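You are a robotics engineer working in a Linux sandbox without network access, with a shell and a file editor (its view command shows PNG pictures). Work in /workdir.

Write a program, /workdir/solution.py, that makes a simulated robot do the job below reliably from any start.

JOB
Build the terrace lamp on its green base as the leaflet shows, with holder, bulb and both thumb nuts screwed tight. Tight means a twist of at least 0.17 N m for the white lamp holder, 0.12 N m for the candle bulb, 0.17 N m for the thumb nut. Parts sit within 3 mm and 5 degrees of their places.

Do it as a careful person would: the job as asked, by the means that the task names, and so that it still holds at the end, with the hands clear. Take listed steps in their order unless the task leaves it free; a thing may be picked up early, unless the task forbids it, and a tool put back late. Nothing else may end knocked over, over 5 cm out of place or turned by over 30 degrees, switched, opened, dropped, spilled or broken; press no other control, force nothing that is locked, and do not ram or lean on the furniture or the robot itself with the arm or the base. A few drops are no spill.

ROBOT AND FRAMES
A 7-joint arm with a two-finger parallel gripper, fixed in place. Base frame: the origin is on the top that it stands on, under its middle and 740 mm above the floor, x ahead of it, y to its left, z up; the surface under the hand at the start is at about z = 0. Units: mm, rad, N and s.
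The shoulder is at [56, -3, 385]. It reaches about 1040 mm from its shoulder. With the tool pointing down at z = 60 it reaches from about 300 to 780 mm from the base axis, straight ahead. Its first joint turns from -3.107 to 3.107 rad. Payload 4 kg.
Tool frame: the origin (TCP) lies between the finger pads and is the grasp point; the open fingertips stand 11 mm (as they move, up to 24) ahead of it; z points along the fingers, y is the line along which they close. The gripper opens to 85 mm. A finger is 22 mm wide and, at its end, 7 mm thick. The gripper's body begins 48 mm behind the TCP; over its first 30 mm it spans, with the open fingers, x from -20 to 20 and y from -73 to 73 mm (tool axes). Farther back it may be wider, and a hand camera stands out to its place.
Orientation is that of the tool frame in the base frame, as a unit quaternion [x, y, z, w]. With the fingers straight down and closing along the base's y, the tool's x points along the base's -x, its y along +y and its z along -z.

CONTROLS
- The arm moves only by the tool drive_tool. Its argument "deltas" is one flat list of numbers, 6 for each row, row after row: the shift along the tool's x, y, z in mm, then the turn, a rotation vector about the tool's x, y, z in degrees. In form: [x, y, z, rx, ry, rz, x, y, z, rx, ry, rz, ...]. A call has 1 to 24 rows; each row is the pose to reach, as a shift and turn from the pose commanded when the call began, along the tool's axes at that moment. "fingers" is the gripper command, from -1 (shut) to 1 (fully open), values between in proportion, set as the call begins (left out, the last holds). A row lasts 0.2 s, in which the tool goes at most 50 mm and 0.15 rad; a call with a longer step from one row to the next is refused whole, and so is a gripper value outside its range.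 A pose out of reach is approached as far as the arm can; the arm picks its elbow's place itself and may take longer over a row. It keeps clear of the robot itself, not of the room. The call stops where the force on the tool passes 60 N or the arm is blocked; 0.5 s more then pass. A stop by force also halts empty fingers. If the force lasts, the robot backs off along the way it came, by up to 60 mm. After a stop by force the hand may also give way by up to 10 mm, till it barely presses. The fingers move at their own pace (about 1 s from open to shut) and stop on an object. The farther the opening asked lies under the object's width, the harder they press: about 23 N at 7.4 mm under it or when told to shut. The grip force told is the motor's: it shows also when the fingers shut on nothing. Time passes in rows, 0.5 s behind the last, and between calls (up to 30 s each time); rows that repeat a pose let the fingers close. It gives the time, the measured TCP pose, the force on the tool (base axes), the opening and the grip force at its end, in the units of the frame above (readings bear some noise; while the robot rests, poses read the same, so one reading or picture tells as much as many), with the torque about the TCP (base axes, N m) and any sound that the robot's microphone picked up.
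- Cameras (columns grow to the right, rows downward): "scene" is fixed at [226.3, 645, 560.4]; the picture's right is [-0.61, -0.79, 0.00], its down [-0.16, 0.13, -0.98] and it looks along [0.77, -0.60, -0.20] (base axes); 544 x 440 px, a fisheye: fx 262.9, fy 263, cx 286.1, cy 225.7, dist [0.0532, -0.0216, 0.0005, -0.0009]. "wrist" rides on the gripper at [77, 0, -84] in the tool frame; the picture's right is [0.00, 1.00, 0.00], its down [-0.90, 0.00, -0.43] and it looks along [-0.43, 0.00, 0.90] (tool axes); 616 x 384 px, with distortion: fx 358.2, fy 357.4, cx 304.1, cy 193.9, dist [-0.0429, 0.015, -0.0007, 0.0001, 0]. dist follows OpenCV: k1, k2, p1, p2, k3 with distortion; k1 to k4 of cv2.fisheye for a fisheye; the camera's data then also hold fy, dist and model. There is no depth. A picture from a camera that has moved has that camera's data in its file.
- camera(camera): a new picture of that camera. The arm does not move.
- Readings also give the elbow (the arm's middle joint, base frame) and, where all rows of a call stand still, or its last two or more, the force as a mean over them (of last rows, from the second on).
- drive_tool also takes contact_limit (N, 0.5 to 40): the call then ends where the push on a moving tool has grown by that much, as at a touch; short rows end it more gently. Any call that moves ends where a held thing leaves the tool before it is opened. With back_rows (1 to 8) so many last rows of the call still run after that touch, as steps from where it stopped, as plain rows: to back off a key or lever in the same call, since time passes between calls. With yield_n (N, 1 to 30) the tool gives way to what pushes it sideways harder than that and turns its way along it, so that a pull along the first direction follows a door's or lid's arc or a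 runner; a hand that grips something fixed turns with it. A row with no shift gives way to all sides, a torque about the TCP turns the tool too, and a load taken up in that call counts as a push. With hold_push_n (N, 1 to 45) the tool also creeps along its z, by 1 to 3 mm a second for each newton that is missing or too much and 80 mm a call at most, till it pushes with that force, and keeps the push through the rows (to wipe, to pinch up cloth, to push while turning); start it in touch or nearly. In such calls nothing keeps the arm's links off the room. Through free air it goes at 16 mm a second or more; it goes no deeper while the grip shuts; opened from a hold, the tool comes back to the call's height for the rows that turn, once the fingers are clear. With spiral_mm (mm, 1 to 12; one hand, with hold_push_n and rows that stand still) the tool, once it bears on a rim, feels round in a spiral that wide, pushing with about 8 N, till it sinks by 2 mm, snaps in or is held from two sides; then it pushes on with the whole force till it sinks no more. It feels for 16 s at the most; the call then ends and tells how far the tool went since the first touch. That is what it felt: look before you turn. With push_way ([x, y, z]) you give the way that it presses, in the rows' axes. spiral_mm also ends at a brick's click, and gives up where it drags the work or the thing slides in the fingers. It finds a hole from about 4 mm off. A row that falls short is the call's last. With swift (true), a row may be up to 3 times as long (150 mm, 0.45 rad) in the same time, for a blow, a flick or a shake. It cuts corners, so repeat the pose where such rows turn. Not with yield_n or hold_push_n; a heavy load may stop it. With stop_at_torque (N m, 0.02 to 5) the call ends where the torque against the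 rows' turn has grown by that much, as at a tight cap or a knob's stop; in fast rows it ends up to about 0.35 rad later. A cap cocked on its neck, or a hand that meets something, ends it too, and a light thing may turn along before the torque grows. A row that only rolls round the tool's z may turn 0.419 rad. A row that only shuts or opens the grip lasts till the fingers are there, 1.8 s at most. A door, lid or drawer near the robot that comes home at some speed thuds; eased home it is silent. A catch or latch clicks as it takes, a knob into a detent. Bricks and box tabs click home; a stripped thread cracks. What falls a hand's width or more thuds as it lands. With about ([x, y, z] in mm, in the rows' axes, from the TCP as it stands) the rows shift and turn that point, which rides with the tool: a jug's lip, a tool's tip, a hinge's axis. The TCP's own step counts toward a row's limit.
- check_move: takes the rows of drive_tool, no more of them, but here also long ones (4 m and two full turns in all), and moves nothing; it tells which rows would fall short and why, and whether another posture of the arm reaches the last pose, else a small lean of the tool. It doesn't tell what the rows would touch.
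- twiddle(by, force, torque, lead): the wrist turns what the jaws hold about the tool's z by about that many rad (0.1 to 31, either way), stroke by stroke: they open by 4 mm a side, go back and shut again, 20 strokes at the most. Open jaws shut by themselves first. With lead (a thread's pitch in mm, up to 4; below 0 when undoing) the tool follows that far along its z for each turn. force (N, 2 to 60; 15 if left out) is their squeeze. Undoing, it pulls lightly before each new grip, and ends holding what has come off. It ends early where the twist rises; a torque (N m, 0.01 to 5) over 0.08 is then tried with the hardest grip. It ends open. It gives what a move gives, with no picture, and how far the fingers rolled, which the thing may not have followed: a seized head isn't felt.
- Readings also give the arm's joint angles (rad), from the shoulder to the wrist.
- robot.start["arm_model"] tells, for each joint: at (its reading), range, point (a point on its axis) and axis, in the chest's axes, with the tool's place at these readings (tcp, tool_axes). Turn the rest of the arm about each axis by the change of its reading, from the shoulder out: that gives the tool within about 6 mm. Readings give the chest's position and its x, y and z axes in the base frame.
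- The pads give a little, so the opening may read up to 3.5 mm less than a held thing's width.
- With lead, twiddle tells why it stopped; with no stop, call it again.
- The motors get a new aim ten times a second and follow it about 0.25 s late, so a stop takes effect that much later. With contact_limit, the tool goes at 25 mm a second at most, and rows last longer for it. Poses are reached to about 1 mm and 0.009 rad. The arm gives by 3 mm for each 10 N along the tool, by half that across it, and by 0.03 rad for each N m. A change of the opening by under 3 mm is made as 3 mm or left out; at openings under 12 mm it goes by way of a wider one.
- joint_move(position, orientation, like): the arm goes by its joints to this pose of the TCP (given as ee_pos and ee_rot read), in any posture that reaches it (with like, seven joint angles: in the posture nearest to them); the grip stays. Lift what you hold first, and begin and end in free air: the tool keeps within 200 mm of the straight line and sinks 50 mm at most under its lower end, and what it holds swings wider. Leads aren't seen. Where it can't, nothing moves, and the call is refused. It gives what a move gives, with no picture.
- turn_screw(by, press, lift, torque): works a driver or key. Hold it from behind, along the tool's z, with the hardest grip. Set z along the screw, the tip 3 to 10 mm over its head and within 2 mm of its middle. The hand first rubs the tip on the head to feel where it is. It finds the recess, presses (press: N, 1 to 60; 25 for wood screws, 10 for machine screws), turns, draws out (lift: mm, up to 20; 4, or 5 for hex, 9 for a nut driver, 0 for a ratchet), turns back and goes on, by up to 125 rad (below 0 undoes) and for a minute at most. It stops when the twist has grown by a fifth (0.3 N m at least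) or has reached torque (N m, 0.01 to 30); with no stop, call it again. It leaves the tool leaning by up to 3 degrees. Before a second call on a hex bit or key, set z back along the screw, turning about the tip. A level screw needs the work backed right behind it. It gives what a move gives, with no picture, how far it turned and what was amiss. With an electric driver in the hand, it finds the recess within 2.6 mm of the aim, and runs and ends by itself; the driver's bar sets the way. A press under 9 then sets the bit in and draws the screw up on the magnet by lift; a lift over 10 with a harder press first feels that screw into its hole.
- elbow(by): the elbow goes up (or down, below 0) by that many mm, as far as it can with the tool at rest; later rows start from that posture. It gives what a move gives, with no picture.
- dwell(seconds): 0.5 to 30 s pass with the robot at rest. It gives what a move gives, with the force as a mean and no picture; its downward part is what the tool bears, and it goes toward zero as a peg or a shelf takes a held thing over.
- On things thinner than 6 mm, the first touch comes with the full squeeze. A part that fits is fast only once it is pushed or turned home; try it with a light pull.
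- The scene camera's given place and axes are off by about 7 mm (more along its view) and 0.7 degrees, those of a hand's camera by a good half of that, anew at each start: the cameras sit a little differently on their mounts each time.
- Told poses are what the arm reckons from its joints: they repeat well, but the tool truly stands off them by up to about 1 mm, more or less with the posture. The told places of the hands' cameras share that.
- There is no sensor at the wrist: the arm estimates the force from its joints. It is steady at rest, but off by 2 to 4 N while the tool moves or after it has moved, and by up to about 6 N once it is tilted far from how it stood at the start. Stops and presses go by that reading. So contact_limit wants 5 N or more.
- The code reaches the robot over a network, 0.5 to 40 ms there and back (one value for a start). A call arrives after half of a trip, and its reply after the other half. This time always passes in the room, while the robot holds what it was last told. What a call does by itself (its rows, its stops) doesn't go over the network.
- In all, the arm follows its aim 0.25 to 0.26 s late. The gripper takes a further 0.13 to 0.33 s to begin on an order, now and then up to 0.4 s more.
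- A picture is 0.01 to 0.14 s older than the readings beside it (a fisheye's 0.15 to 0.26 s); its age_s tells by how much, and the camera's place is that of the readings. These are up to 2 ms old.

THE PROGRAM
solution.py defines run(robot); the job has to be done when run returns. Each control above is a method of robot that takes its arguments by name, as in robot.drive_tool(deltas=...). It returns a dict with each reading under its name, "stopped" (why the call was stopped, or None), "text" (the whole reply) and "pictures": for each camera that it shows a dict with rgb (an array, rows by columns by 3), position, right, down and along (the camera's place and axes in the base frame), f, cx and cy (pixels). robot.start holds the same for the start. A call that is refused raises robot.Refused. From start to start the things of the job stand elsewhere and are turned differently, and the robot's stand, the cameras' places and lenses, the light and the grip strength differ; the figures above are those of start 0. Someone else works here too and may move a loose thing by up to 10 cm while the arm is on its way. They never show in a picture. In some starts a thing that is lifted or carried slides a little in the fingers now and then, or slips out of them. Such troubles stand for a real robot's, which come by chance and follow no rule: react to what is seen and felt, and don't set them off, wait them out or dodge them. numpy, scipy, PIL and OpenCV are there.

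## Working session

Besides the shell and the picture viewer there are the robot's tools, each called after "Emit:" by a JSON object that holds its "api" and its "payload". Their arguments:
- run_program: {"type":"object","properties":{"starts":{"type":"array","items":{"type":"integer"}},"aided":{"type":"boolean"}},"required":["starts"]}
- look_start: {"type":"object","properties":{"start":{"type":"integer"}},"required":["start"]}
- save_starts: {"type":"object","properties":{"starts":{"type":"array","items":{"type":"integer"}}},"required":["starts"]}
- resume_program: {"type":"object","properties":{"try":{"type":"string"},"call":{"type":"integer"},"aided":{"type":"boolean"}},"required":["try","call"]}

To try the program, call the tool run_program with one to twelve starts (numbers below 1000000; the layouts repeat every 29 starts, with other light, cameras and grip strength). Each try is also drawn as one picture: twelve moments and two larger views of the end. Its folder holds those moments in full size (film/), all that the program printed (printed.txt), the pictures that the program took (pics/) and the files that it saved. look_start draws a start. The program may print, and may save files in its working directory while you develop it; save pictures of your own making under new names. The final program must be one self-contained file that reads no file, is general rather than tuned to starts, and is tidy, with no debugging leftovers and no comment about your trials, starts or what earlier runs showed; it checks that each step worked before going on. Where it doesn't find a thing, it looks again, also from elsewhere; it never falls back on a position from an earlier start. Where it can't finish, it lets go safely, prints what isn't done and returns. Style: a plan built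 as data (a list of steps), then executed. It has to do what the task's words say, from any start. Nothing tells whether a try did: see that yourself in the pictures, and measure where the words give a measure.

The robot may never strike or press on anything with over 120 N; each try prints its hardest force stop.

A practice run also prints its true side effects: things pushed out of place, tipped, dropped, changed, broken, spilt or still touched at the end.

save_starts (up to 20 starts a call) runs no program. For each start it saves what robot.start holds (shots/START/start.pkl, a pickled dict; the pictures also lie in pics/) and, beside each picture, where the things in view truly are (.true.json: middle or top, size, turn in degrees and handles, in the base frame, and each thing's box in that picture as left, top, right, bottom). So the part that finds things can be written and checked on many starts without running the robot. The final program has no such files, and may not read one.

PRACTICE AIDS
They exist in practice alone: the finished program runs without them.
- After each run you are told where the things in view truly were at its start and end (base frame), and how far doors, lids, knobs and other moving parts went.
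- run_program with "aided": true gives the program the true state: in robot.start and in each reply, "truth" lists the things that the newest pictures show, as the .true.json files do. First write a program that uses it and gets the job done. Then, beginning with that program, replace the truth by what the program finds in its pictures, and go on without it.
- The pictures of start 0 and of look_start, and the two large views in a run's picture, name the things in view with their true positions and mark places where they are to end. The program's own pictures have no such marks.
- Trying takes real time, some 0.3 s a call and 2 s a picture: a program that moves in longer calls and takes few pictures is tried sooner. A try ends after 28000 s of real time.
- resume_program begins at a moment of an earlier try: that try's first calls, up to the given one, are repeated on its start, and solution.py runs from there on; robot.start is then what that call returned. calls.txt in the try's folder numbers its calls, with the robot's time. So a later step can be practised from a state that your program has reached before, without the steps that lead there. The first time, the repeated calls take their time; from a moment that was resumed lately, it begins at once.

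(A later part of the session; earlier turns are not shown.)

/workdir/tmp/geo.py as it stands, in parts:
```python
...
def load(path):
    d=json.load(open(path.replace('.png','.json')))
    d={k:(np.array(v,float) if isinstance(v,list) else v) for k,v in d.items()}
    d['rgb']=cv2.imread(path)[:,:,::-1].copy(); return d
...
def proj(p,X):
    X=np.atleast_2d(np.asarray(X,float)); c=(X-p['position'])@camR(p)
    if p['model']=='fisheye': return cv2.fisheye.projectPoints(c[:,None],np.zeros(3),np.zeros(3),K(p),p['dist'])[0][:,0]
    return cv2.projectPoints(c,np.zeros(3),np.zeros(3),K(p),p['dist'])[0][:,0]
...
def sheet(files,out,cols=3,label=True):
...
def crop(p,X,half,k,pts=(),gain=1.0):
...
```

View /workdir/tmp/a.png

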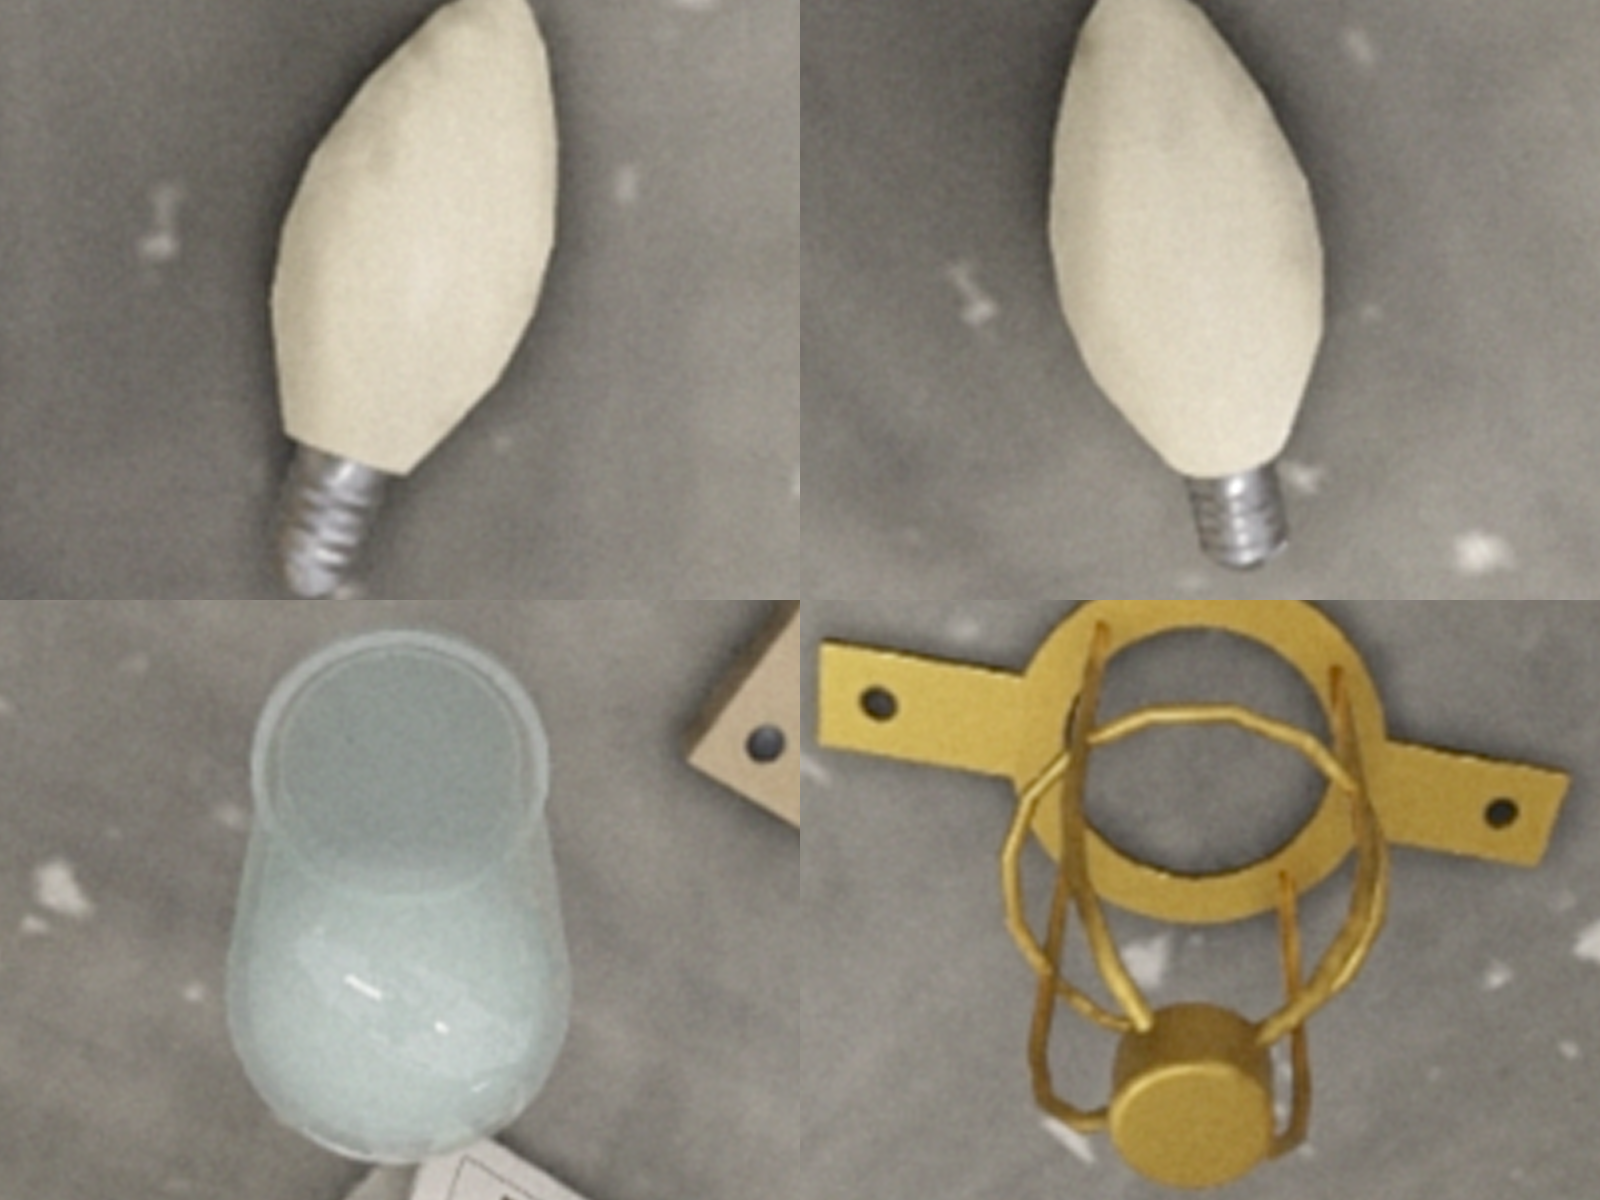

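```bash
cd /workdir; cat > tmp/lib1.py <<'E'
import numpy as np, cv2, json, time
from scipy.spatial.transform import Rotation as Rot
np.set_printoptions(precision=2,suppress=True,linewidth=200)
CAM_P=np.array([77.,0,-84]); 
CAM_R=np.array([[0,1,0],[-0.9033,0,-0.4291],[-0.4291,0,0.9033]]).T
Z=np.array([0,0,1.])
def unit(v):
    v=np.asarray(v,float); return v/np.linalg.norm(v)
def rot(axis,a):
    x,y,z=axis; K=np.array([[0,-z,y],[z,0,-x],[-y,x,0]])
    return np.eye(3)+np.sin(a)*K+(1-np.cos(a))*K@K
def rotvec(R): return Rot.from_matrix(R).as_rotvec()
def hd(a): return np.array([np.cos(a),np.sin(a),0.])
def frame(cam_dir,tilt=0.):
    """tool x (camera side) toward heading cam_dir; tilt>0 swings the fingers toward that heading"""
    h=hd(cam_dir); x=h*np.cos(tilt)+Z*np.sin(tilt); z=h*np.sin(tilt)-Z*np.cos(tilt)
    return np.column_stack([x,np.cross(z,x),z])
def tip(w): return 11+57.15*(np.sqrt(1-((w/2-5)/57.15)**2)-0.765)
class Kin:
    def __init__(s,start):
        m=start['arm_model']; o=np.array(start['chest position']); A=np.array(start['chest axes']).T
        s.at=np.array(m['at']); s.lim=np.array(m['range'])
        s.pt=np.array(m['point'])@A.T+o; s.ax=np.array([unit(a) for a in np.array(m['axis'])@A.T])
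        s.tcp=A@m['tcp']+o; s.R=Rot.from_matrix(A@np.array(m['tool_axes']).T).as_matrix()
        s.hub=s.pt[0]*[1,1,0]
    def fk(s,q):
        R=np.eye(3); t=np.zeros(3); P=[];W=[]
        for i in range(7):
            P.append(R@s.pt[i]+t); W.append(R@s.ax[i])
            r=rot(s.ax[i],q[i]-s.at[i]); t=t+R@(s.pt[i]-r@s.pt[i]); R=R@r
        return R@s.tcp+t,R@s.R,np.array(P),np.array(W)
    def ik(s,p,R,q,free=(0,1,3,4,5,6),n=40):
        q=np.array(q,float); free=list(free)
        for _ in range(n):
            x,S,P,W=s.fk(q); e=np.r_[(p-x)/300,rotvec(R@S.T)]
            if np.abs(e).max()<1e-3: return q
            J=np.r_[np.cross(W,x-P).T/300,W.T][:,free]
            d=J.T@np.linalg.solve(J@J.T+1e-4*np.eye(6),e)
            q[free]+=d*min(1,.5/np.abs(d).max())
    def posture(s,p,R):
        w=p-R[:,2]*310-s.hub; az=np.arctan2(w[1],w[0]); best=None
        for j5,j6 in ((0,1.),(1.2,1.),(-1.2,1.),(0,-.5)):
            q=s.ik(p,R,[az,.7,0,1.5,j5,j6,0])
            if q is None: continue
            q=(q+np.pi)%(2*np.pi)-np.pi
            for v in (q,(q*[1,1,1,1,1,-1,1]+[0,0,0,0,np.pi,0,np.pi]+np.pi)%(2*np.pi)-np.pi):
                if (v>s.lim[:,0]+.05).all() and (v<s.lim[:,1]-.05).all() and (best is None or abs(v[4])<abs(best[4])): best=v
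            if best is not None: return best
class Arm:
    def __init__(s,robot):
        s.r=robot; s.take(robot.start)
        if 'arm_model' in robot.start: s.kin=Kin(robot.start)
    def take(s,o):
        s.o=o; s.p=np.array(o['ee_pos'],float); s.R=Rot.from_quat(o['ee_rot']).as_matrix(); s.q=np.array(o['joint angles']); return o
    def log(s,tag):
        o=s.o
        extra=[l for l in o['text'].split('\n') if l.split(':')[0] not in ('t','ee_pos','ee_rot','force','moment','width','grasp_force','joint angles','elbow','chest position','chest axes',"joints allow a turn about the tool's z of")]
        print(tag,'t',o['t'],'p',s.p,'F',o['force'],'M',o['moment'],'w',o['width'],o['grasp_force'],'q',s.q,o['stopped'] or '',extra)
    def rows(s,rows,**kw):
        return s.take(s.r.drive_tool(deltas=[float(x) for x in np.ravel(rows)],**kw))
    def go(s,p,R=None,step=40.,turn=0.13,hold=0,**kw):
        p=np.asarray(p,float); R=s.R if R is None else R
        while True:
            d=s.R.T@(p-s.p); w=rotvec(s.R.T@R)
            n=max(1,int(np.ceil(max(np.linalg.norm(d)/step,np.linalg.norm(w)/turn))))
            m=min(n,24-hold)
            o=s.rows([np.r_[d,np.degrees(w)]*min(i,m)/n for i in range(1,m+1+hold)],**kw)
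            if o['stopped'] or m==n or 'out of reach' in o['text']: return o
    def jmove(s,p,R):
        p=np.asarray(p,float); q=s.kin.posture(p,R)
        o=s.take(s.r.joint_move(position=[float(x) for x in p],orientation=[float(x) for x in Rot.from_matrix(R).as_quat()],like=[float(x) for x in q])); return o
    def grip(s,w):
        return s.rows([0]*6,fingers=float(np.clip(w/42.5-1,-1,1)))
    def pic(s,c='wrist'):
        return s.r.camera(camera=c)['pictures'][c]
E
cat tmp/lib1.py > solution.py; cat >> solution.py <<'E'
def run(robot):
    a=Arm(robot)
    a.go([330,-250,420]); a.log('up')
    a.jmove([400,-100,400],frame(-.3)); a.log('j')
    sc=robot.start['pictures']['scene']
    c=sc['position']+sc['along']*300; c[2]=400
    az=np.arctan2(sc['along'][1],sc['along'][0])
    a.jmove(c,frame(az+np.pi/2)); a.log('j'); robot.dwell(seconds=.5); a.pic('scene')
    a.jmove(c,frame(az+np.pi)); a.log('j'); robot.dwell(seconds=.5); a.pic('scene')
    for w in (60,30,0):
        a.grip(w); a.log(f'w{w}'); robot.dwell(seconds=.5); a.pic('scene'); a.pic()
    a.grip(85)
    a.jmove(c-[0,100,0],frame(np.pi/2+.3,np.radians(125))); a.log('look'); a.pic()
    R=frame(0)
    H=np.array([562.4,-100.5,0]); B=np.array([509.6,-220.4,0])
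    a.jmove(H+Z*150,R); a.log('above')
    a.grip(50)
    for i in range(3):
        a.go(H+Z*80,R); a.log('fine')
    a.pic()
    a.go(H+Z*40,R,step=15); a.log('down')
    a.grip(0); a.log('grip'); a.pic()
    a.go(H+Z*130,R); a.log('lift')
    a.go(B+Z*130,R); a.log('over'); a.pic()
    a.go(B+Z*92,R); a.log('over'); a.go(B+Z*92,R); a.log('over'); a.pic()
    a.go(B+Z*70,R,step=2,contact_limit=6); a.log('touch'); a.pic()
E
```

```text
(no output)
```

Emit:
{"api": "run_program", "payload": {"starts": [0], "aided": true}}

```text
start 0: the program crashed; ended at 29 s after 21 calls; force stops 0; side effects: none; picture: runs/007_start0/film.png
truly, at the start (base frame, mm): red gasket middle [690.0, -280.0, 15.0], turned 90.0 degrees; lamp glass middle [364.0, -319.0, 56.0], turned -83.0 degrees; brass guard middle [211.0, -258.0, 64.0], turned 129.0 degrees; white lamp holder middle [563.0, -100.0, 16.0], turned -125.0 degrees; candle bulb middle [684.0, -44.0, 18.0], turned -129.0 degrees; thumb nut middle [328.0, -221.0, 7.0], turned -56.0 degrees; thumb nut middle [482.0, -96.0, 7.0], turned -131.0 degrees; leaflet middle [610.0, -515.0, 133.0], turned 172.0 degrees
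truly, at the end (base frame, mm): red gasket middle [690.0, -280.0, 15.0], turned 90.0 degrees; lamp glass middle [364.0, -319.0, 56.0], turned -83.0 degrees; brass guard middle [211.0, -258.0, 64.0], turned 129.0 degrees; white lamp holder middle [563.0, -100.0, 16.0], turned -125.0 degrees; candle bulb middle [684.0, -44.0, 18.0], turned -129.0 degrees; thumb nut middle [328.0, -221.0, 7.0], turned -56.0 degrees; thumb nut middle [482.0, -96.0, 7.0], turned -131.0 degrees
up t 1.9 p [ 329.7 -249.8  420.6] F [0.0, 0.7, -0.9] M [-0.14, -0.02, 0.14] w 85.1 0.1 q [-0.71  0.14  0.05  1.65 -0.01  1.34 -2.38]  []
j t 9.4 p [ 400.1 -100.3  399.5] F [1.3, 0.7, 1.2] M [-0.35, 0.19, 0.17] w 85.1 0.1 q [-0.35  0.13 -0.07  1.74  0.01  1.27 -0.02]  []
j t 13.0 p [458.2 464.9 399.9] F [1.0, 0.8, 0.3] M [-0.31, 0.14, 0.31] w 85.1 0.0 q [ 0.86  0.79 -0.01  0.68  0.01  1.67  0.04]  []
j t 19.2 p [458.5 464.9 399.6] F [-0.3, 1.5, -0.3] M [-0.4, -0.1, 0.14] w 85.1 0.0 q [ 0.85  0.79 -0.04  0.69  0.03  1.66  1.6 ]  []
w60 t 21.5 p [458.5 465.  399.6] F [-1.3, 2.0, -0.8] M [-0.45, -0.24, 0.15] w 60.5 0.1 q [ 0.85  0.79 -0.04  0.69  0.03  1.66  1.61]  ['mean force: [-1.11, 1.91, -0.8]']
w30 t 23.9 p [458.5 465.  399.5] F [-1.3, 2.1, -0.9] M [-0.47, -0.23, 0.15] w 30.4 0.1 q [ 0.85  0.79 -0.04  0.69  0.03  1.66  1.61]  ['mean force: [-1.28, 1.95, -0.91]']
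w0 t 26.2 p [458.5 465.  399.5] F [-1.3, 1.9, -0.8] M [-0.44, -0.23, 0.15] w 0.0 17.2 q [ 0.85  0.79 -0.04  0.69  0.03  1.66  1.61]  ['mean force: [-1.28, 1.95, -0.94]']
Traceback (most recent call last):
  File "solution.py", line 88, in run
    a.jmove(c-[0,100,0],frame(np.pi/2+.3,np.radians(125))); a.log('look'); a.pic()
    ~~~~~~~^^^^^^^^^^^^^^^^^^^^^^^^^^^^^^^^^^^^^^^^^^^^^^^
  File "solution.py", line 71, in jmove
    o=s.take(s.r.joint_move(position=[float(x) for x in p],orientation=[float(x) for x in Rot.from_matrix(R).as_quat()],like=[float(x) for x in q])); return o
                                                                                                                                                ^
TypeError: 'NoneType' object is not iterable
```

```bash
cd /workdir; cat runs/007_start0/printed.txt; cd tmp; python3 -c "
from geo import *
f=sorted(glob.glob('../runs/007_start0/pics/*.png'))[2:]
sheet(f,'a.png',4)"
```

```text
up t 1.9 p [ 329.7 -249.8  420.6] F [0.0, 0.7, -0.9] M [-0.14, -0.02, 0.14] w 85.1 0.1 q [-0.71  0.14  0.05  1.65 -0.01  1.34 -2.38]  []
j t 9.4 p [ 400.1 -100.3  399.5] F [1.3, 0.7, 1.2] M [-0.35, 0.19, 0.17] w 85.1 0.1 q [-0.35  0.13 -0.07  1.74  0.01  1.27 -0.02]  []
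j t 13.0 p [458.2 464.9 399.9] F [1.0, 0.8, 0.3] M [-0.31, 0.14, 0.31] w 85.1 0.0 q [ 0.86  0.79 -0.01  0.68  0.01  1.67  0.04]  []
j t 19.2 p [458.5 464.9 399.6] F [-0.3, 1.5, -0.3] M [-0.4, -0.1, 0.14] w 85.1 0.0 q [ 0.85  0.79 -0.04  0.69  0.03  1.66  1.6 ]  []
w60 t 21.5 p [458.5 465.  399.6] F [-1.3, 2.0, -0.8] M [-0.45, -0.24, 0.15] w 60.5 0.1 q [ 0.85  0.79 -0.04  0.69  0.03  1.66  1.61]  ['mean force: [-1.11, 1.91, -0.8]']
w30 t 23.9 p [458.5 465.  399.5] F [-1.3, 2.1, -0.9] M [-0.47, -0.23, 0.15] w 30.4 0.1 q [ 0.85  0.79 -0.04  0.69  0.03  1.66  1.61]  ['mean force: [-1.28, 1.95, -0.91]']
w0 t 26.2 p [458.5 465.  399.5] F [-1.3, 1.9, -0.8] M [-0.44, -0.23, 0.15] w 0.0 17.2 q [ 0.85  0.79 -0.04  0.69  0.03  1.66  1.61]  ['mean force: [-1.28, 1.95, -0.94]']
Traceback (most recent call last):
  File "solution.py", line 88, in run
    a.jmove(c-[0,100,0],frame(np.pi/2+.3,np.radians(125))); a.log('look'); a.pic()
    ~~~~~~~^^^^^^^^^^^^^^^^^^^^^^^^^^^^^^^^^^^^^^^^^^^^^^^
  File "solution.py", line 71, in jmove
    o=s.take(s.r.joint_move(position=[float(x) for x in p],orientation=[float(x) for x in Rot.from_matrix(R).as_quat()],like=[float(x) for x in q])); return o
                                                                                                                                                ^
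TypeError: 'NoneType' object is not iterable
```

```bash
cd /workdir/tmp; python3 -c "
from geo import *
f=sorted(glob.glob('../runs/007_start0/pics/*scene.png'))[1:]
ims=[cv2.resize(cv2.imread(x)[0:290,150:450],None,fx=2,fy=2,interpolation=cv2.INTER_CUBIC) for x in f]
f=sorted(glob.glob('../runs/007_start0/pics/*wrist.png'))[-1:]
sheet(ims+f,'a.png',3)"; cd ..; python3 - <<'E'
s=open('solution.py').read()
s=s.replace("a.jmove(c-[0,100,0],frame(np.pi/2+.3,np.radians(125))); a.log('look'); a.pic()","a.jmove([350,350,550],frame(np.pi/2+.3,np.radians(115))); a.log('look'); a.pic(); a.jmove([400,-100,400],frame(-.3))")
open('solution.py','w').write(s)
E
```

```text
(no output)
```

View /workdir/tmp/a.png

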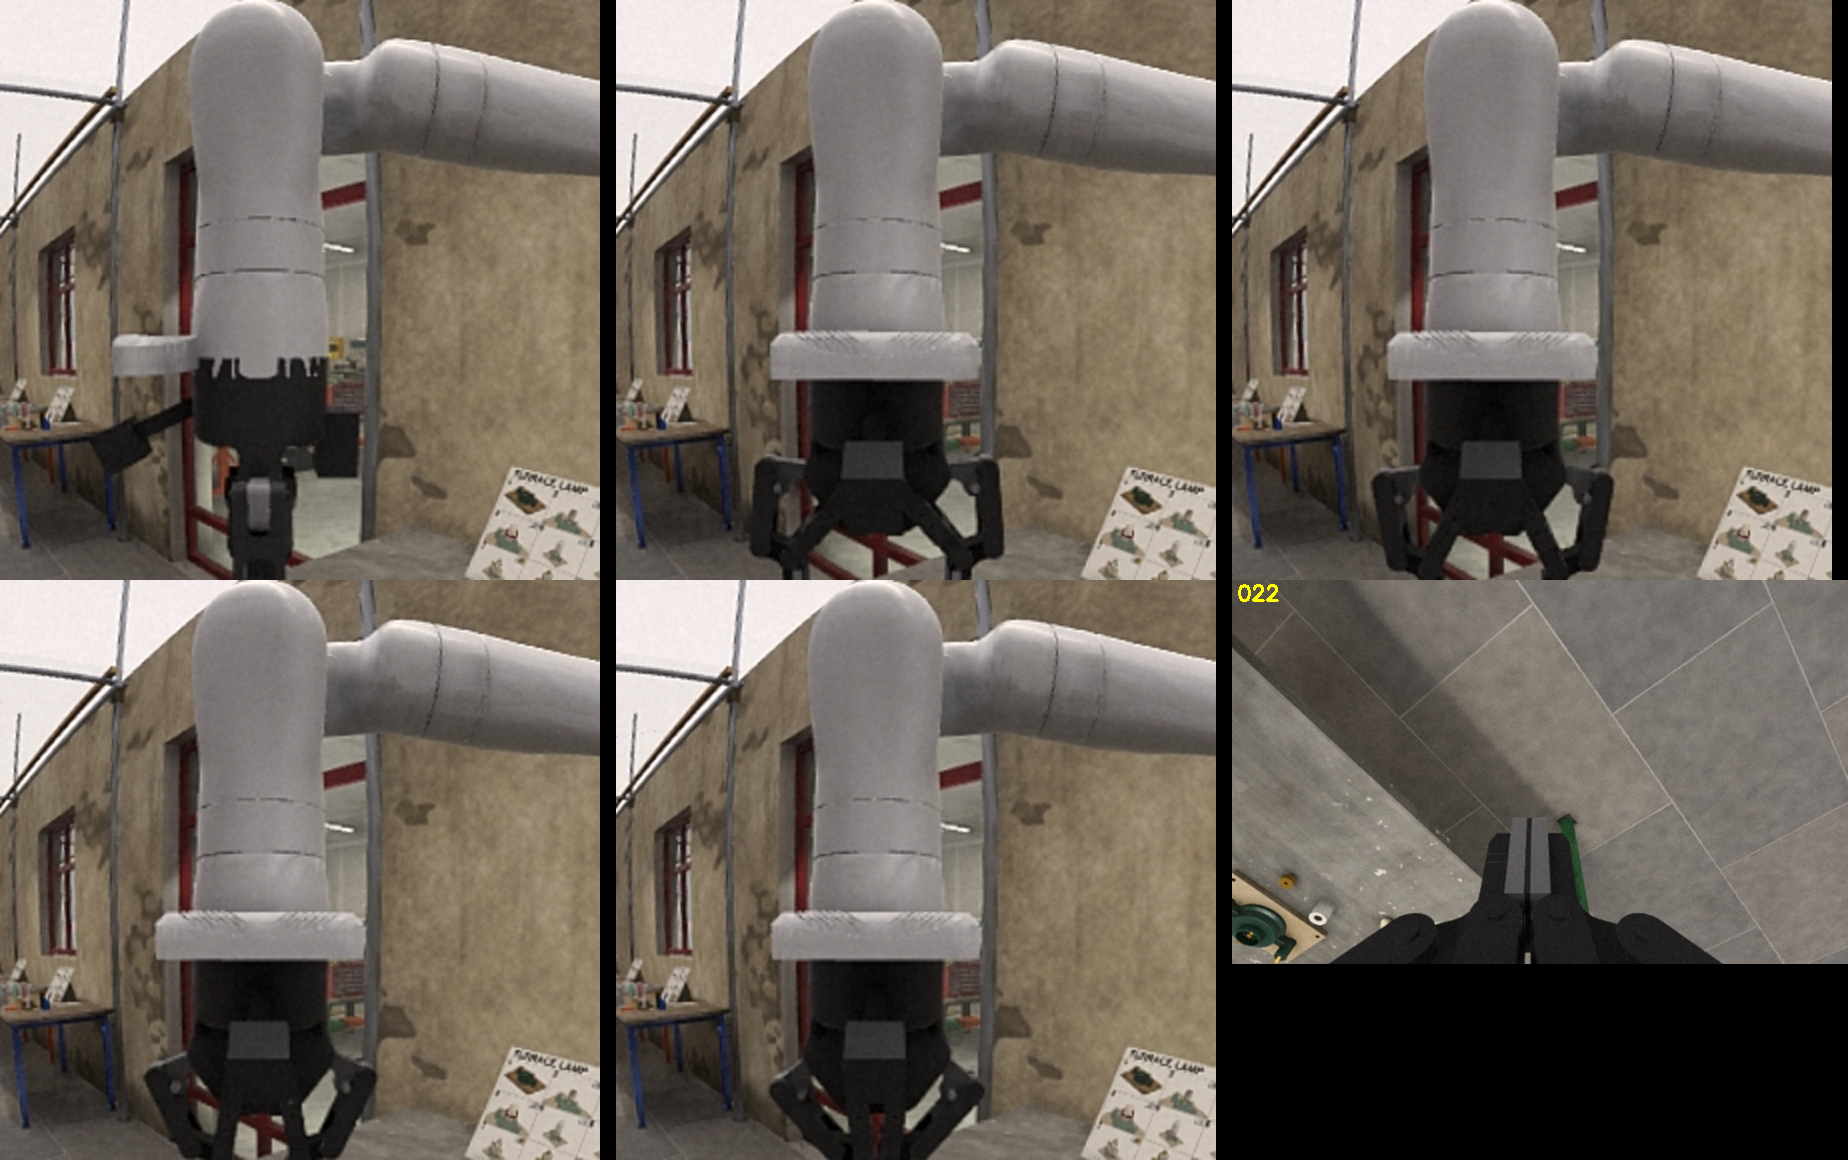

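Emit:
{"api": "run_program", "payload": {"starts": [0], "aided": true}}

```text
start 0: the program crashed; ended at 29 s after 21 calls; force stops 0; side effects: none; picture: runs/008_start0/film.png
truly, at the start (base frame, mm): red gasket middle [690.0, -280.0, 15.0], turned 90.0 degrees; lamp glass middle [364.0, -319.0, 56.0], turned -83.0 degrees; brass guard middle [211.0, -258.0, 64.0], turned 129.0 degrees; white lamp holder middle [563.0, -100.0, 16.0], turned -125.0 degrees; candle bulb middle [684.0, -44.0, 18.0], turned -129.0 degrees; thumb nut middle [328.0, -221.0, 7.0], turned -56.0 degrees; thumb nut middle [482.0, -96.0, 7.0], turned -131.0 degrees; leaflet middle [610.0, -515.0, 133.0], turned 172.0 degrees
truly, at the end (base frame, mm): red gasket middle [690.0, -280.0, 15.0], turned 90.0 degrees; lamp glass middle [364.0, -319.0, 56.0], turned -83.0 degrees; brass guard middle [211.0, -258.0, 64.0], turned 129.0 degrees; white lamp holder middle [563.0, -100.0, 16.0], turned -125.0 degrees; candle bulb middle [684.0, -44.0, 18.0], turned -129.0 degrees; thumb nut middle [328.0, -221.0, 7.0], turned -56.0 degrees; thumb nut middle [482.0, -96.0, 7.0], turned -131.0 degrees
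up t 1.9 p [ 329.8 -249.6  420.6] F [0.2, 0.7, -0.9] M [-0.16, 0.02, 0.17] w 85.1 0.1 q [-0.71  0.14  0.05  1.66 -0.01  1.34 -2.38]  []
j t 9.4 p [400.1 -99.6 399.7] F [1.5, 0.2, 0.9] M [-0.21, 0.17, 0.11] w 85.1 0.1 q [-0.29  0.13  0.    1.74  0.    1.27 -0.01]  []
j t 13.1 p [458.1 465.  399.6] F [1.7, 0.3, 0.2] M [-0.23, 0.21, 0.31] w 85.1 0.0 q [ 0.84  0.79 -0.04  0.68  0.03  1.67  0.03]  []
j t 19.4 p [458.5 465.1 399.7] F [0.2, 1.2, -1.1] M [-0.33, -0.1, 0.07] w 85.1 0.1 q [ 0.85  0.79 -0.03  0.69  0.02  1.66  1.61]  []
w60 t 21.7 p [458.5 465.2 399.6] F [0.3, 1.4, -1.0] M [-0.35, -0.09, 0.07] w 60.5 0.1 q [ 0.85  0.79 -0.03  0.69  0.02  1.66  1.61]  ['mean force: [0.37, 1.28, -0.94]']
w30 t 24.0 p [458.5 465.2 399.6] F [0.6, 1.1, -0.9] M [-0.32, -0.05, 0.07] w 30.4 0.1 q [ 0.85  0.79 -0.03  0.69  0.02  1.66  1.61]  ['mean force: [0.37, 1.27, -0.96]']
w0 t 26.3 p [458.5 465.2 399.6] F [0.4, 1.2, -1.0] M [-0.33, -0.07, 0.07] w 0.0 17.8 q [ 0.85  0.79 -0.03  0.69  0.02  1.66  1.61]  ['mean force: [0.37, 1.29, -0.98]']
Traceback (most recent call last):
  File "solution.py", line 88, in run
    a.jmove([350,350,550],frame(np.pi/2+.3,np.radians(115))); a.log('look'); a.pic(); a.jmove([400,-100,400],frame(-.3))
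    ~~~~~~~^^^^^^^^^^^^^^^^^^^^^^^^^^^^^^^^^^^^^^^^^^^^^^^^^
  File "solution.py", line 71, in jmove
    o=s.take(s.r.joint_move(position=[float(x) for x in p],orientation=[float(x) for x in Rot.from_matrix(R).as_quat()],like=[float(x) for x in q])); return o
                                                                                                                                                ^
TypeError: 'NoneType' object is not iterable
```

```bash
cd /workdir; python3 - <<'E'
s=open('solution.py').read()
i=s.index("    sc=robot.start"); j=s.index("    R=frame(0)")
open('solution.py','w').write(s[:i]+s[j:])
E
cd tmp; cat > m3.py <<'E'
from geo import *
f=sorted(glob.glob('../runs/007_start0/pics/*scene.png'))[1:]
ims=[]
for n in (f[0],f[1],f[3]):
    p=load(n); az=np.arctan2(p['along'][1],p['along'][0])+np.pi/2
    h=np.array([np.cos(az),np.sin(az),0]); k=2.5
    v,u=np.mgrid[260:-40:-1/k,-120:120:1/k]
    X=np.array([458.3,465,399.7])+u[...,None]*h+v[...,None]*np.array([0,0,1])
    m=proj(p,X.reshape(-1,3)).reshape(*u.shape,2).astype(np.float32)
    im=cv2.remap(p['rgb'][:,:,::-1],m[...,0],m[...,1],cv2.INTER_CUBIC); im=(255*(im/255.)**.55).astype(np.uint8)
    for a in range(-120,120,20): cv2.line(im,(int((a+120)*k),0),(int((a+120)*k),750),(0,255,255),1); cv2.putText(im,str(a),(int((a+120)*k),745),0,.4,(0,0,255))
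    for a in range(-40,260,20): cv2.line(im,(0,int((260-a)*k)),(600,int((260-a)*k)),(0,255,255),1); cv2.putText(im,str(a),(0,int((260-a)*k)),0,.4,(0,0,255))
    ims.append(im)
sheet(ims,'a.png',3)
E
python3 m3.py
```

```text
(no output)
```

View /workdir/tmp/a.png

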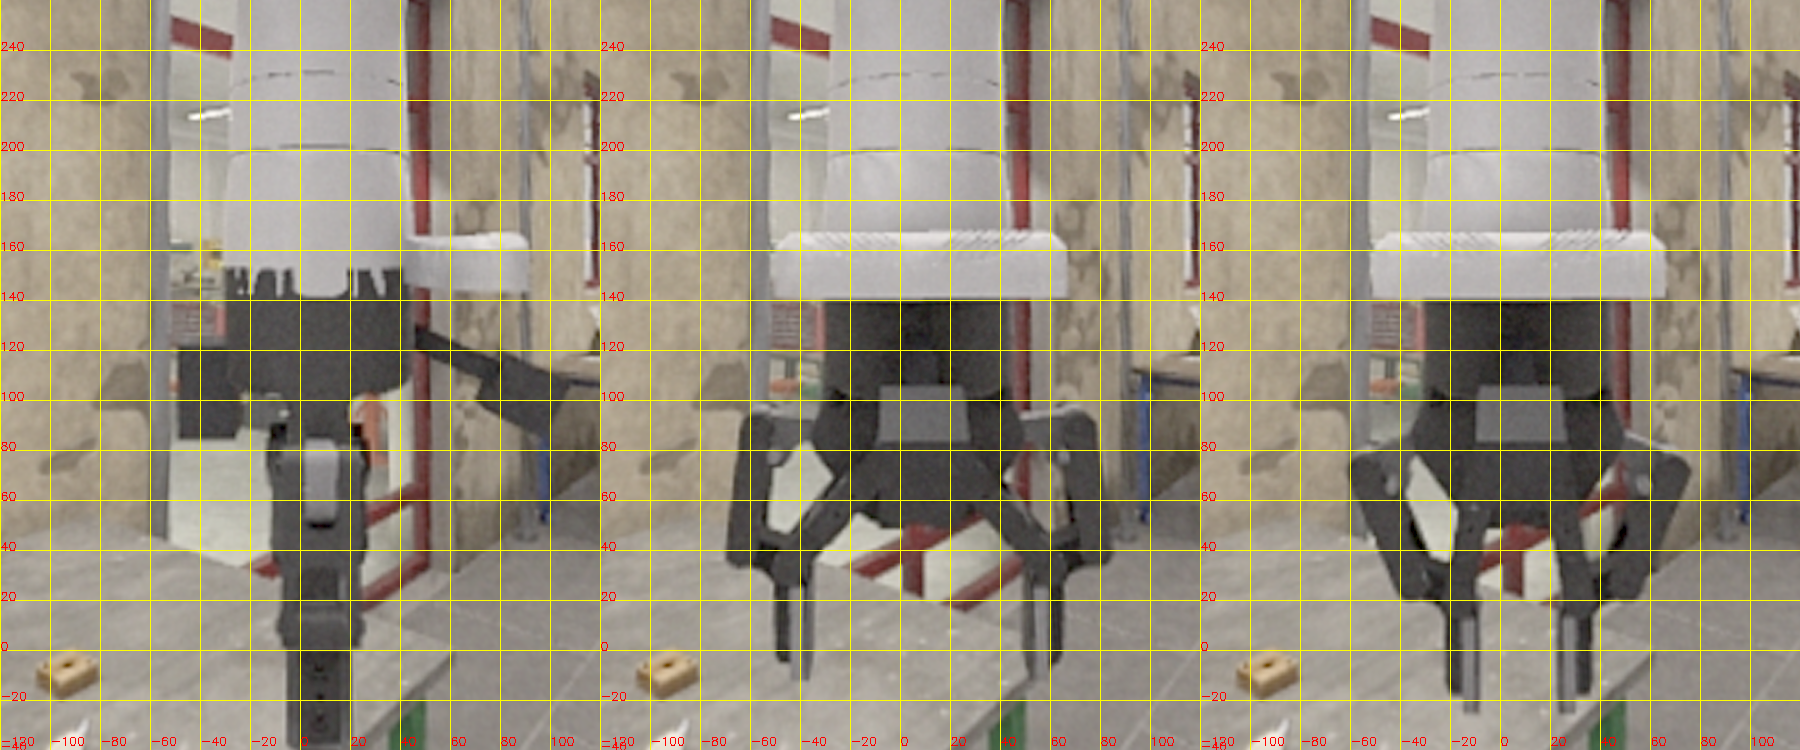

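Emit:
{"api": "run_program", "payload": {"starts": [0], "aided": true}}

```text
start 0: the program ran to its end; ended at 24 s after 19 calls; force stops 0; side effects: wl holder is still touched; picture: runs/009_start0/film.png
truly, at the start (base frame, mm): red gasket middle [690.0, -280.0, 15.0], turned 90.0 degrees; lamp glass middle [364.0, -319.0, 56.0], turned -83.0 degrees; brass guard middle [211.0, -258.0, 64.0], turned 129.0 degrees; white lamp holder middle [563.0, -100.0, 16.0], turned -125.0 degrees; candle bulb middle [684.0, -44.0, 18.0], turned -129.0 degrees; thumb nut middle [328.0, -221.0, 7.0], turned -56.0 degrees; thumb nut middle [482.0, -96.0, 7.0], turned -131.0 degrees; leaflet middle [610.0, -515.0, 133.0], turned 172.0 degrees
truly, at the end (base frame, mm): red gasket middle [690.0, -280.0, 15.0], turned 90.0 degrees; lamp glass middle [364.0, -319.0, 56.0], turned -83.0 degrees; brass guard middle [211.0, -258.0, 64.0], turned 129.0 degrees; white lamp holder middle [510.0, -220.0, 56.0], turned -131.0 degrees; candle bulb middle [684.0, -44.0, 18.0], turned -129.0 degrees; thumb nut middle [328.0, -221.0, 7.0], turned -56.0 degrees; thumb nut middle [482.0, -96.0, 7.0], turned -131.0 degrees; leaflet middle [610.0, -515.0, 133.0], turned 172.0 degrees
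up t 1.9 p [ 329.8 -249.6  420.6] F [0.2, 0.7, -0.9] M [-0.16, 0.02, 0.17] w 85.1 0.1 q [-0.71  0.14  0.05  1.66 -0.01  1.34 -2.38]  []
j t 9.4 p [400.1 -99.6 399.7] F [1.5, 0.2, 0.9] M [-0.21, 0.17, 0.11] w 85.1 0.1 q [-0.29  0.13  0.    1.74  0.    1.27 -0.01]  []
above t 11.7 p [ 562.8 -100.2  149.3] F [-0.9, 0.5, 1.6] M [-0.25, -0.12, 0.17] w 85.1 0.0 q [-0.21  0.78 -0.02  1.6   0.02  0.77  0.18]  []
fine t 14.2 p [ 562.5 -101.    79.9] F [0.5, 2.3, 0.5] M [-0.54, -0.04, 0.08] w 50.4 0.0 q [-0.21  0.9  -0.01  1.62  0.02  0.62  0.18]  []
fine t 14.8 p [ 562.2 -100.3   80.1] F [0.0, 1.3, -0.6] M [-0.41, -0.15, 0.11] w 50.4 0.1 q [-0.22  0.9  -0.02  1.62  0.02  0.61  0.19]  []
fine t 15.6 p [ 562.3 -100.6   78.8] F [0.4, 0.5, -0.8] M [-0.23, -0.13, 0.13] w 50.4 0.1 q [-0.21  0.9  -0.01  1.62  0.02  0.62  0.18]  []
down t 16.7 p [ 563.2 -100.4   40.3] F [-1.3, 0.7, -0.2] M [-0.12, -0.16, 0.21] w 50.4 0.0 q [-0.2   0.98 -0.01  1.61  0.02  0.55  0.18]  []
grip t 18.3 p [ 563.3 -100.4   40.5] F [-1.0, 1.4, -0.3] M [-0.21, -0.13, 0.22] w 30.1 22.8 q [-0.2   0.98 -0.01  1.61  0.02  0.55  0.18]  ['mean force: [-1.24, 1.16, -0.11]']
lift t 19.4 p [ 560.9 -100.2  131.1] F [0.0, 2.3, -0.4] M [-0.44, -0.05, 0.16] w 30.1 22.7 q [-0.21  0.8  -0.02  1.62  0.02  0.71  0.18]  []
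over t 20.7 p [ 510.7 -220.2  129.1] F [0.0, 1.7, 0.2] M [-0.5, -0.07, 0.15] w 30.1 22.8 q [-0.49  0.8  -0.04  1.64  0.04  0.7   0.43]  []
over t 21.4 p [ 509.1 -221.1   91.8] F [-0.4, 1.1, -0.7] M [-0.38, 0.1, 0.22] w 29.6 22.6 q [-0.48  0.86 -0.04  1.67  0.04  0.61  0.42]  []
over t 22.1 p [ 509.9 -220.1   91.3] F [-1.4, 1.1, -0.5] M [-0.48, -0.07, 0.18] w 29.6 23.2 q [-0.48  0.87 -0.04  1.66  0.04  0.62  0.42]  []
touch t 24.2 p [ 510.1 -219.7   81.6] F [0.1, -0.1, 0.9] M [-0.21, 0.07, 0.2] w 29.1 22.6 q [-0.48  0.88 -0.03  1.67  0.05  0.59  0.42] stopped in row 8: the force on the tool changed by as much as was asked; the commanded pose now lies on the row's line, as far along as the tool got ["stopped in row 8: the force on the tool changed by as much as was asked; the commanded pose now lies on the row's line, as far along as the tool got"]
```

```bash
cd /workdir/tmp; cat > m4.py <<'E'
from geo import *
import pickle
L=[]
for s in range(29):
    d=pickle.load(open(f'../shots/{s}/start.pkl','rb')); p=d['pictures']['scene']; X=np.array(d['ee_pos'])+[0,0,80]
    u=proj(p,X)[0]; dist=np.linalg.norm(X-p['position'])
    if 30<u[0]<510 and 30<u[1]<410 and (X-p['position'])@p['along']>0: L.append((dist,s,p,X))
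L.sort(key=lambda t:t[0]); ims=[]
for dist,s,p,X in L[:8]:
    h=150*263/dist; im=crop(p,X,(h,h),220/h,gain=1.8); cv2.putText(im,f'{s} {dist:.0f}',(5,20),0,.7,(0,255,255),2); ims.append(im)
sheet(ims,'a.png',4)
f=sorted(glob.glob('../runs/009_start0/pics/*wrist.png'))[1:]
sheet(f,'b.png',3)
E
python3 m4.py
```

```text
(no output)
```

View /workdir/tmp/a.png

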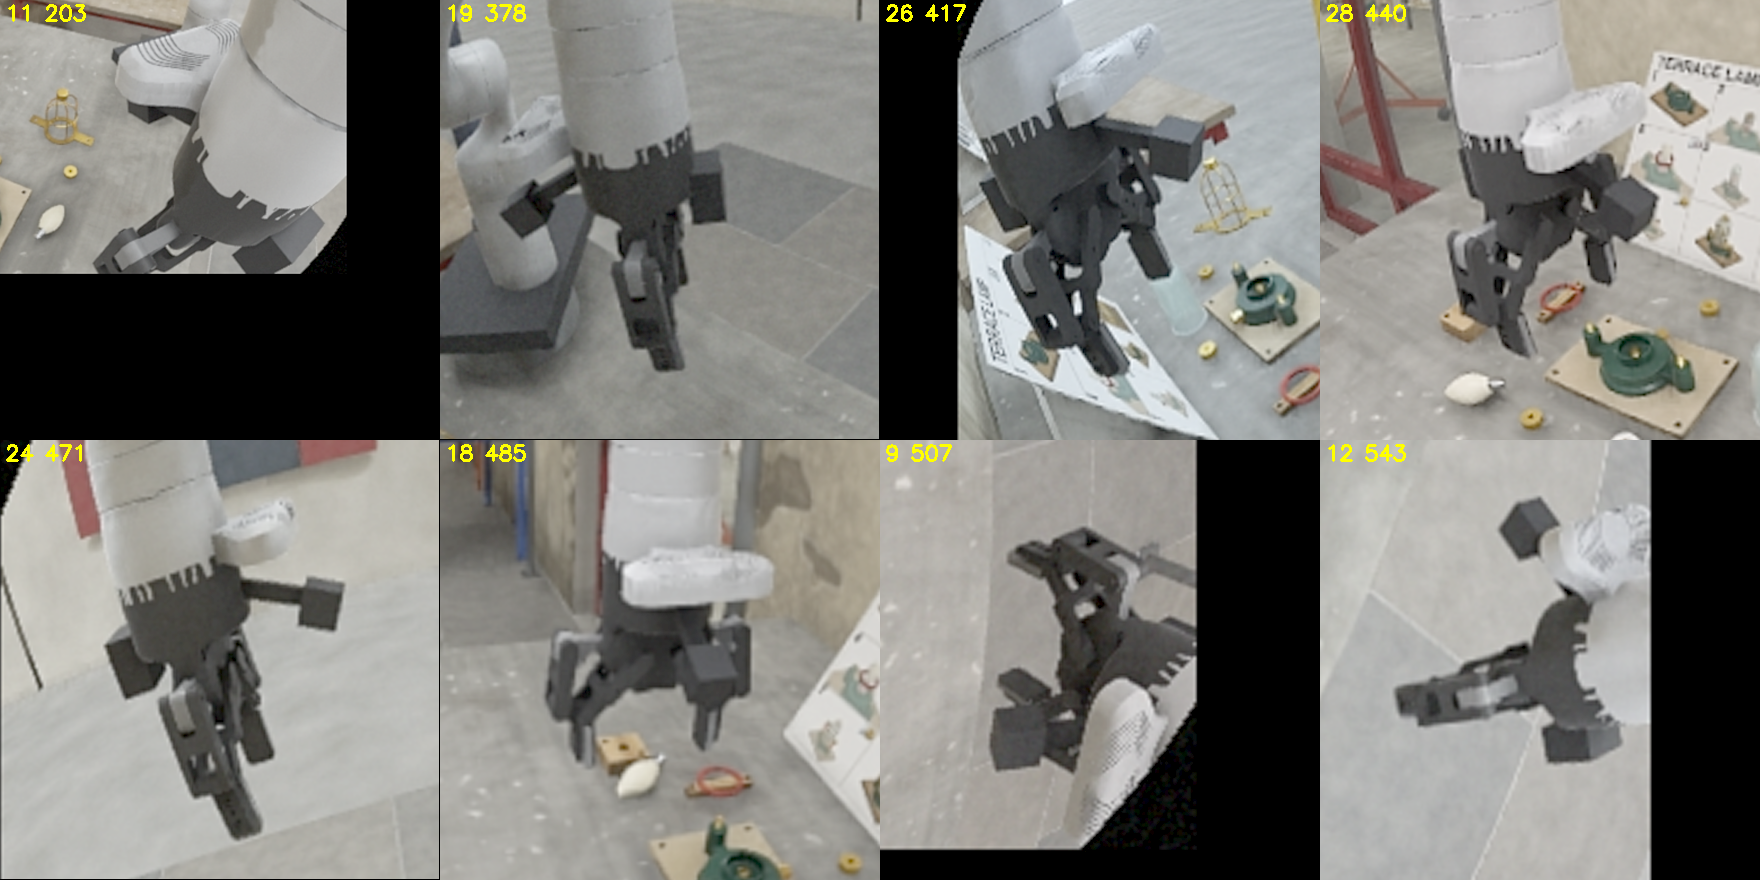

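View /workdir/tmp/b.png

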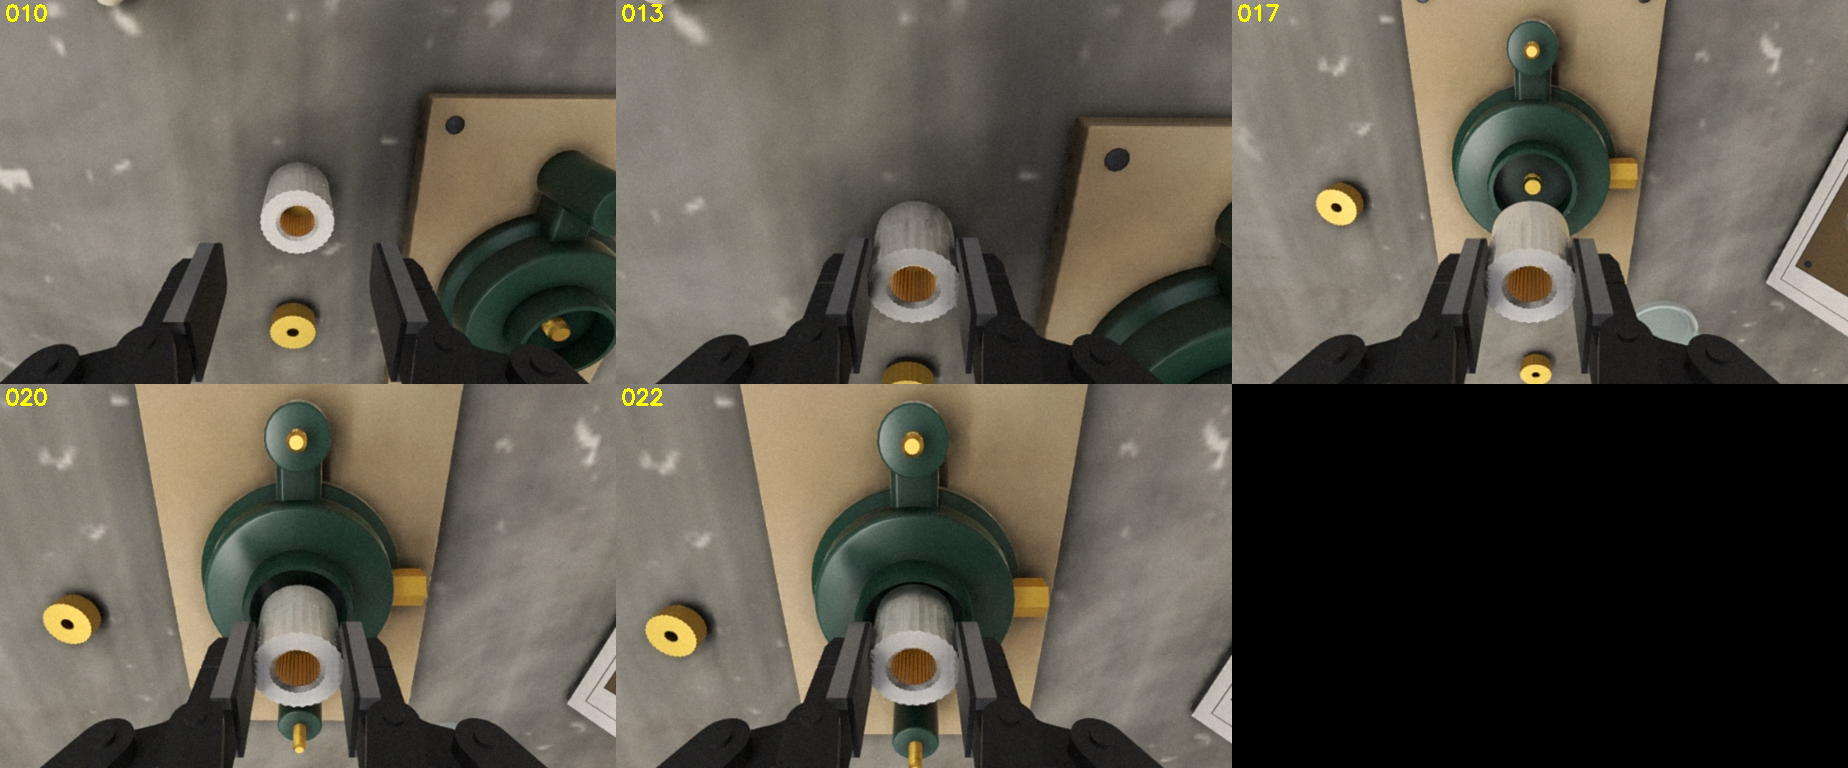

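```bash
cd /workdir; python3 - <<'E'
import pickle
d=pickle.load(open('shots/0/start.pkl','rb'))
m={k:d[k] for k in ('arm_model','chest position','chest axes')}
s=open('tmp/lib1.py').read()
s=s.replace("        if 'arm_model' in robot.start: s.kin=Kin(robot.start)","        s.kin=Kin(MODEL)")
s=s.replace("class Kin:","MODEL="+repr(m)+"\nclass Kin:")
s+='''
def truth(a,name):
    o=a.r.camera(camera='scene')
    print('   truth',[(t['centre'],t['yaw'],t['tilt'],t['foot_top_z']) for t in o['truth'] if name in t['name']])
'''
open('tmp/lib1.py','w').write(s)
E
cat tmp/lib1.py > solution.py; cat >> solution.py <<'E'
def run(robot):
    a=Arm(robot); a.log('start')
    for by in (1.0,2.0,6.28,6.28,6.28,6.28,6.28):
        o=a.take(robot.twiddle(by=by,lead=1.0,torque=0.22)); a.log(f'tw{by}'); print({k:v for k,v in o.items() if k not in ('text','truth','pictures','chest axes','chest position','joint angles','elbow','ee_pos','ee_rot','force','moment')}); truth(a,'holder')
    a.pic()
E
```

```text
(no output)
```

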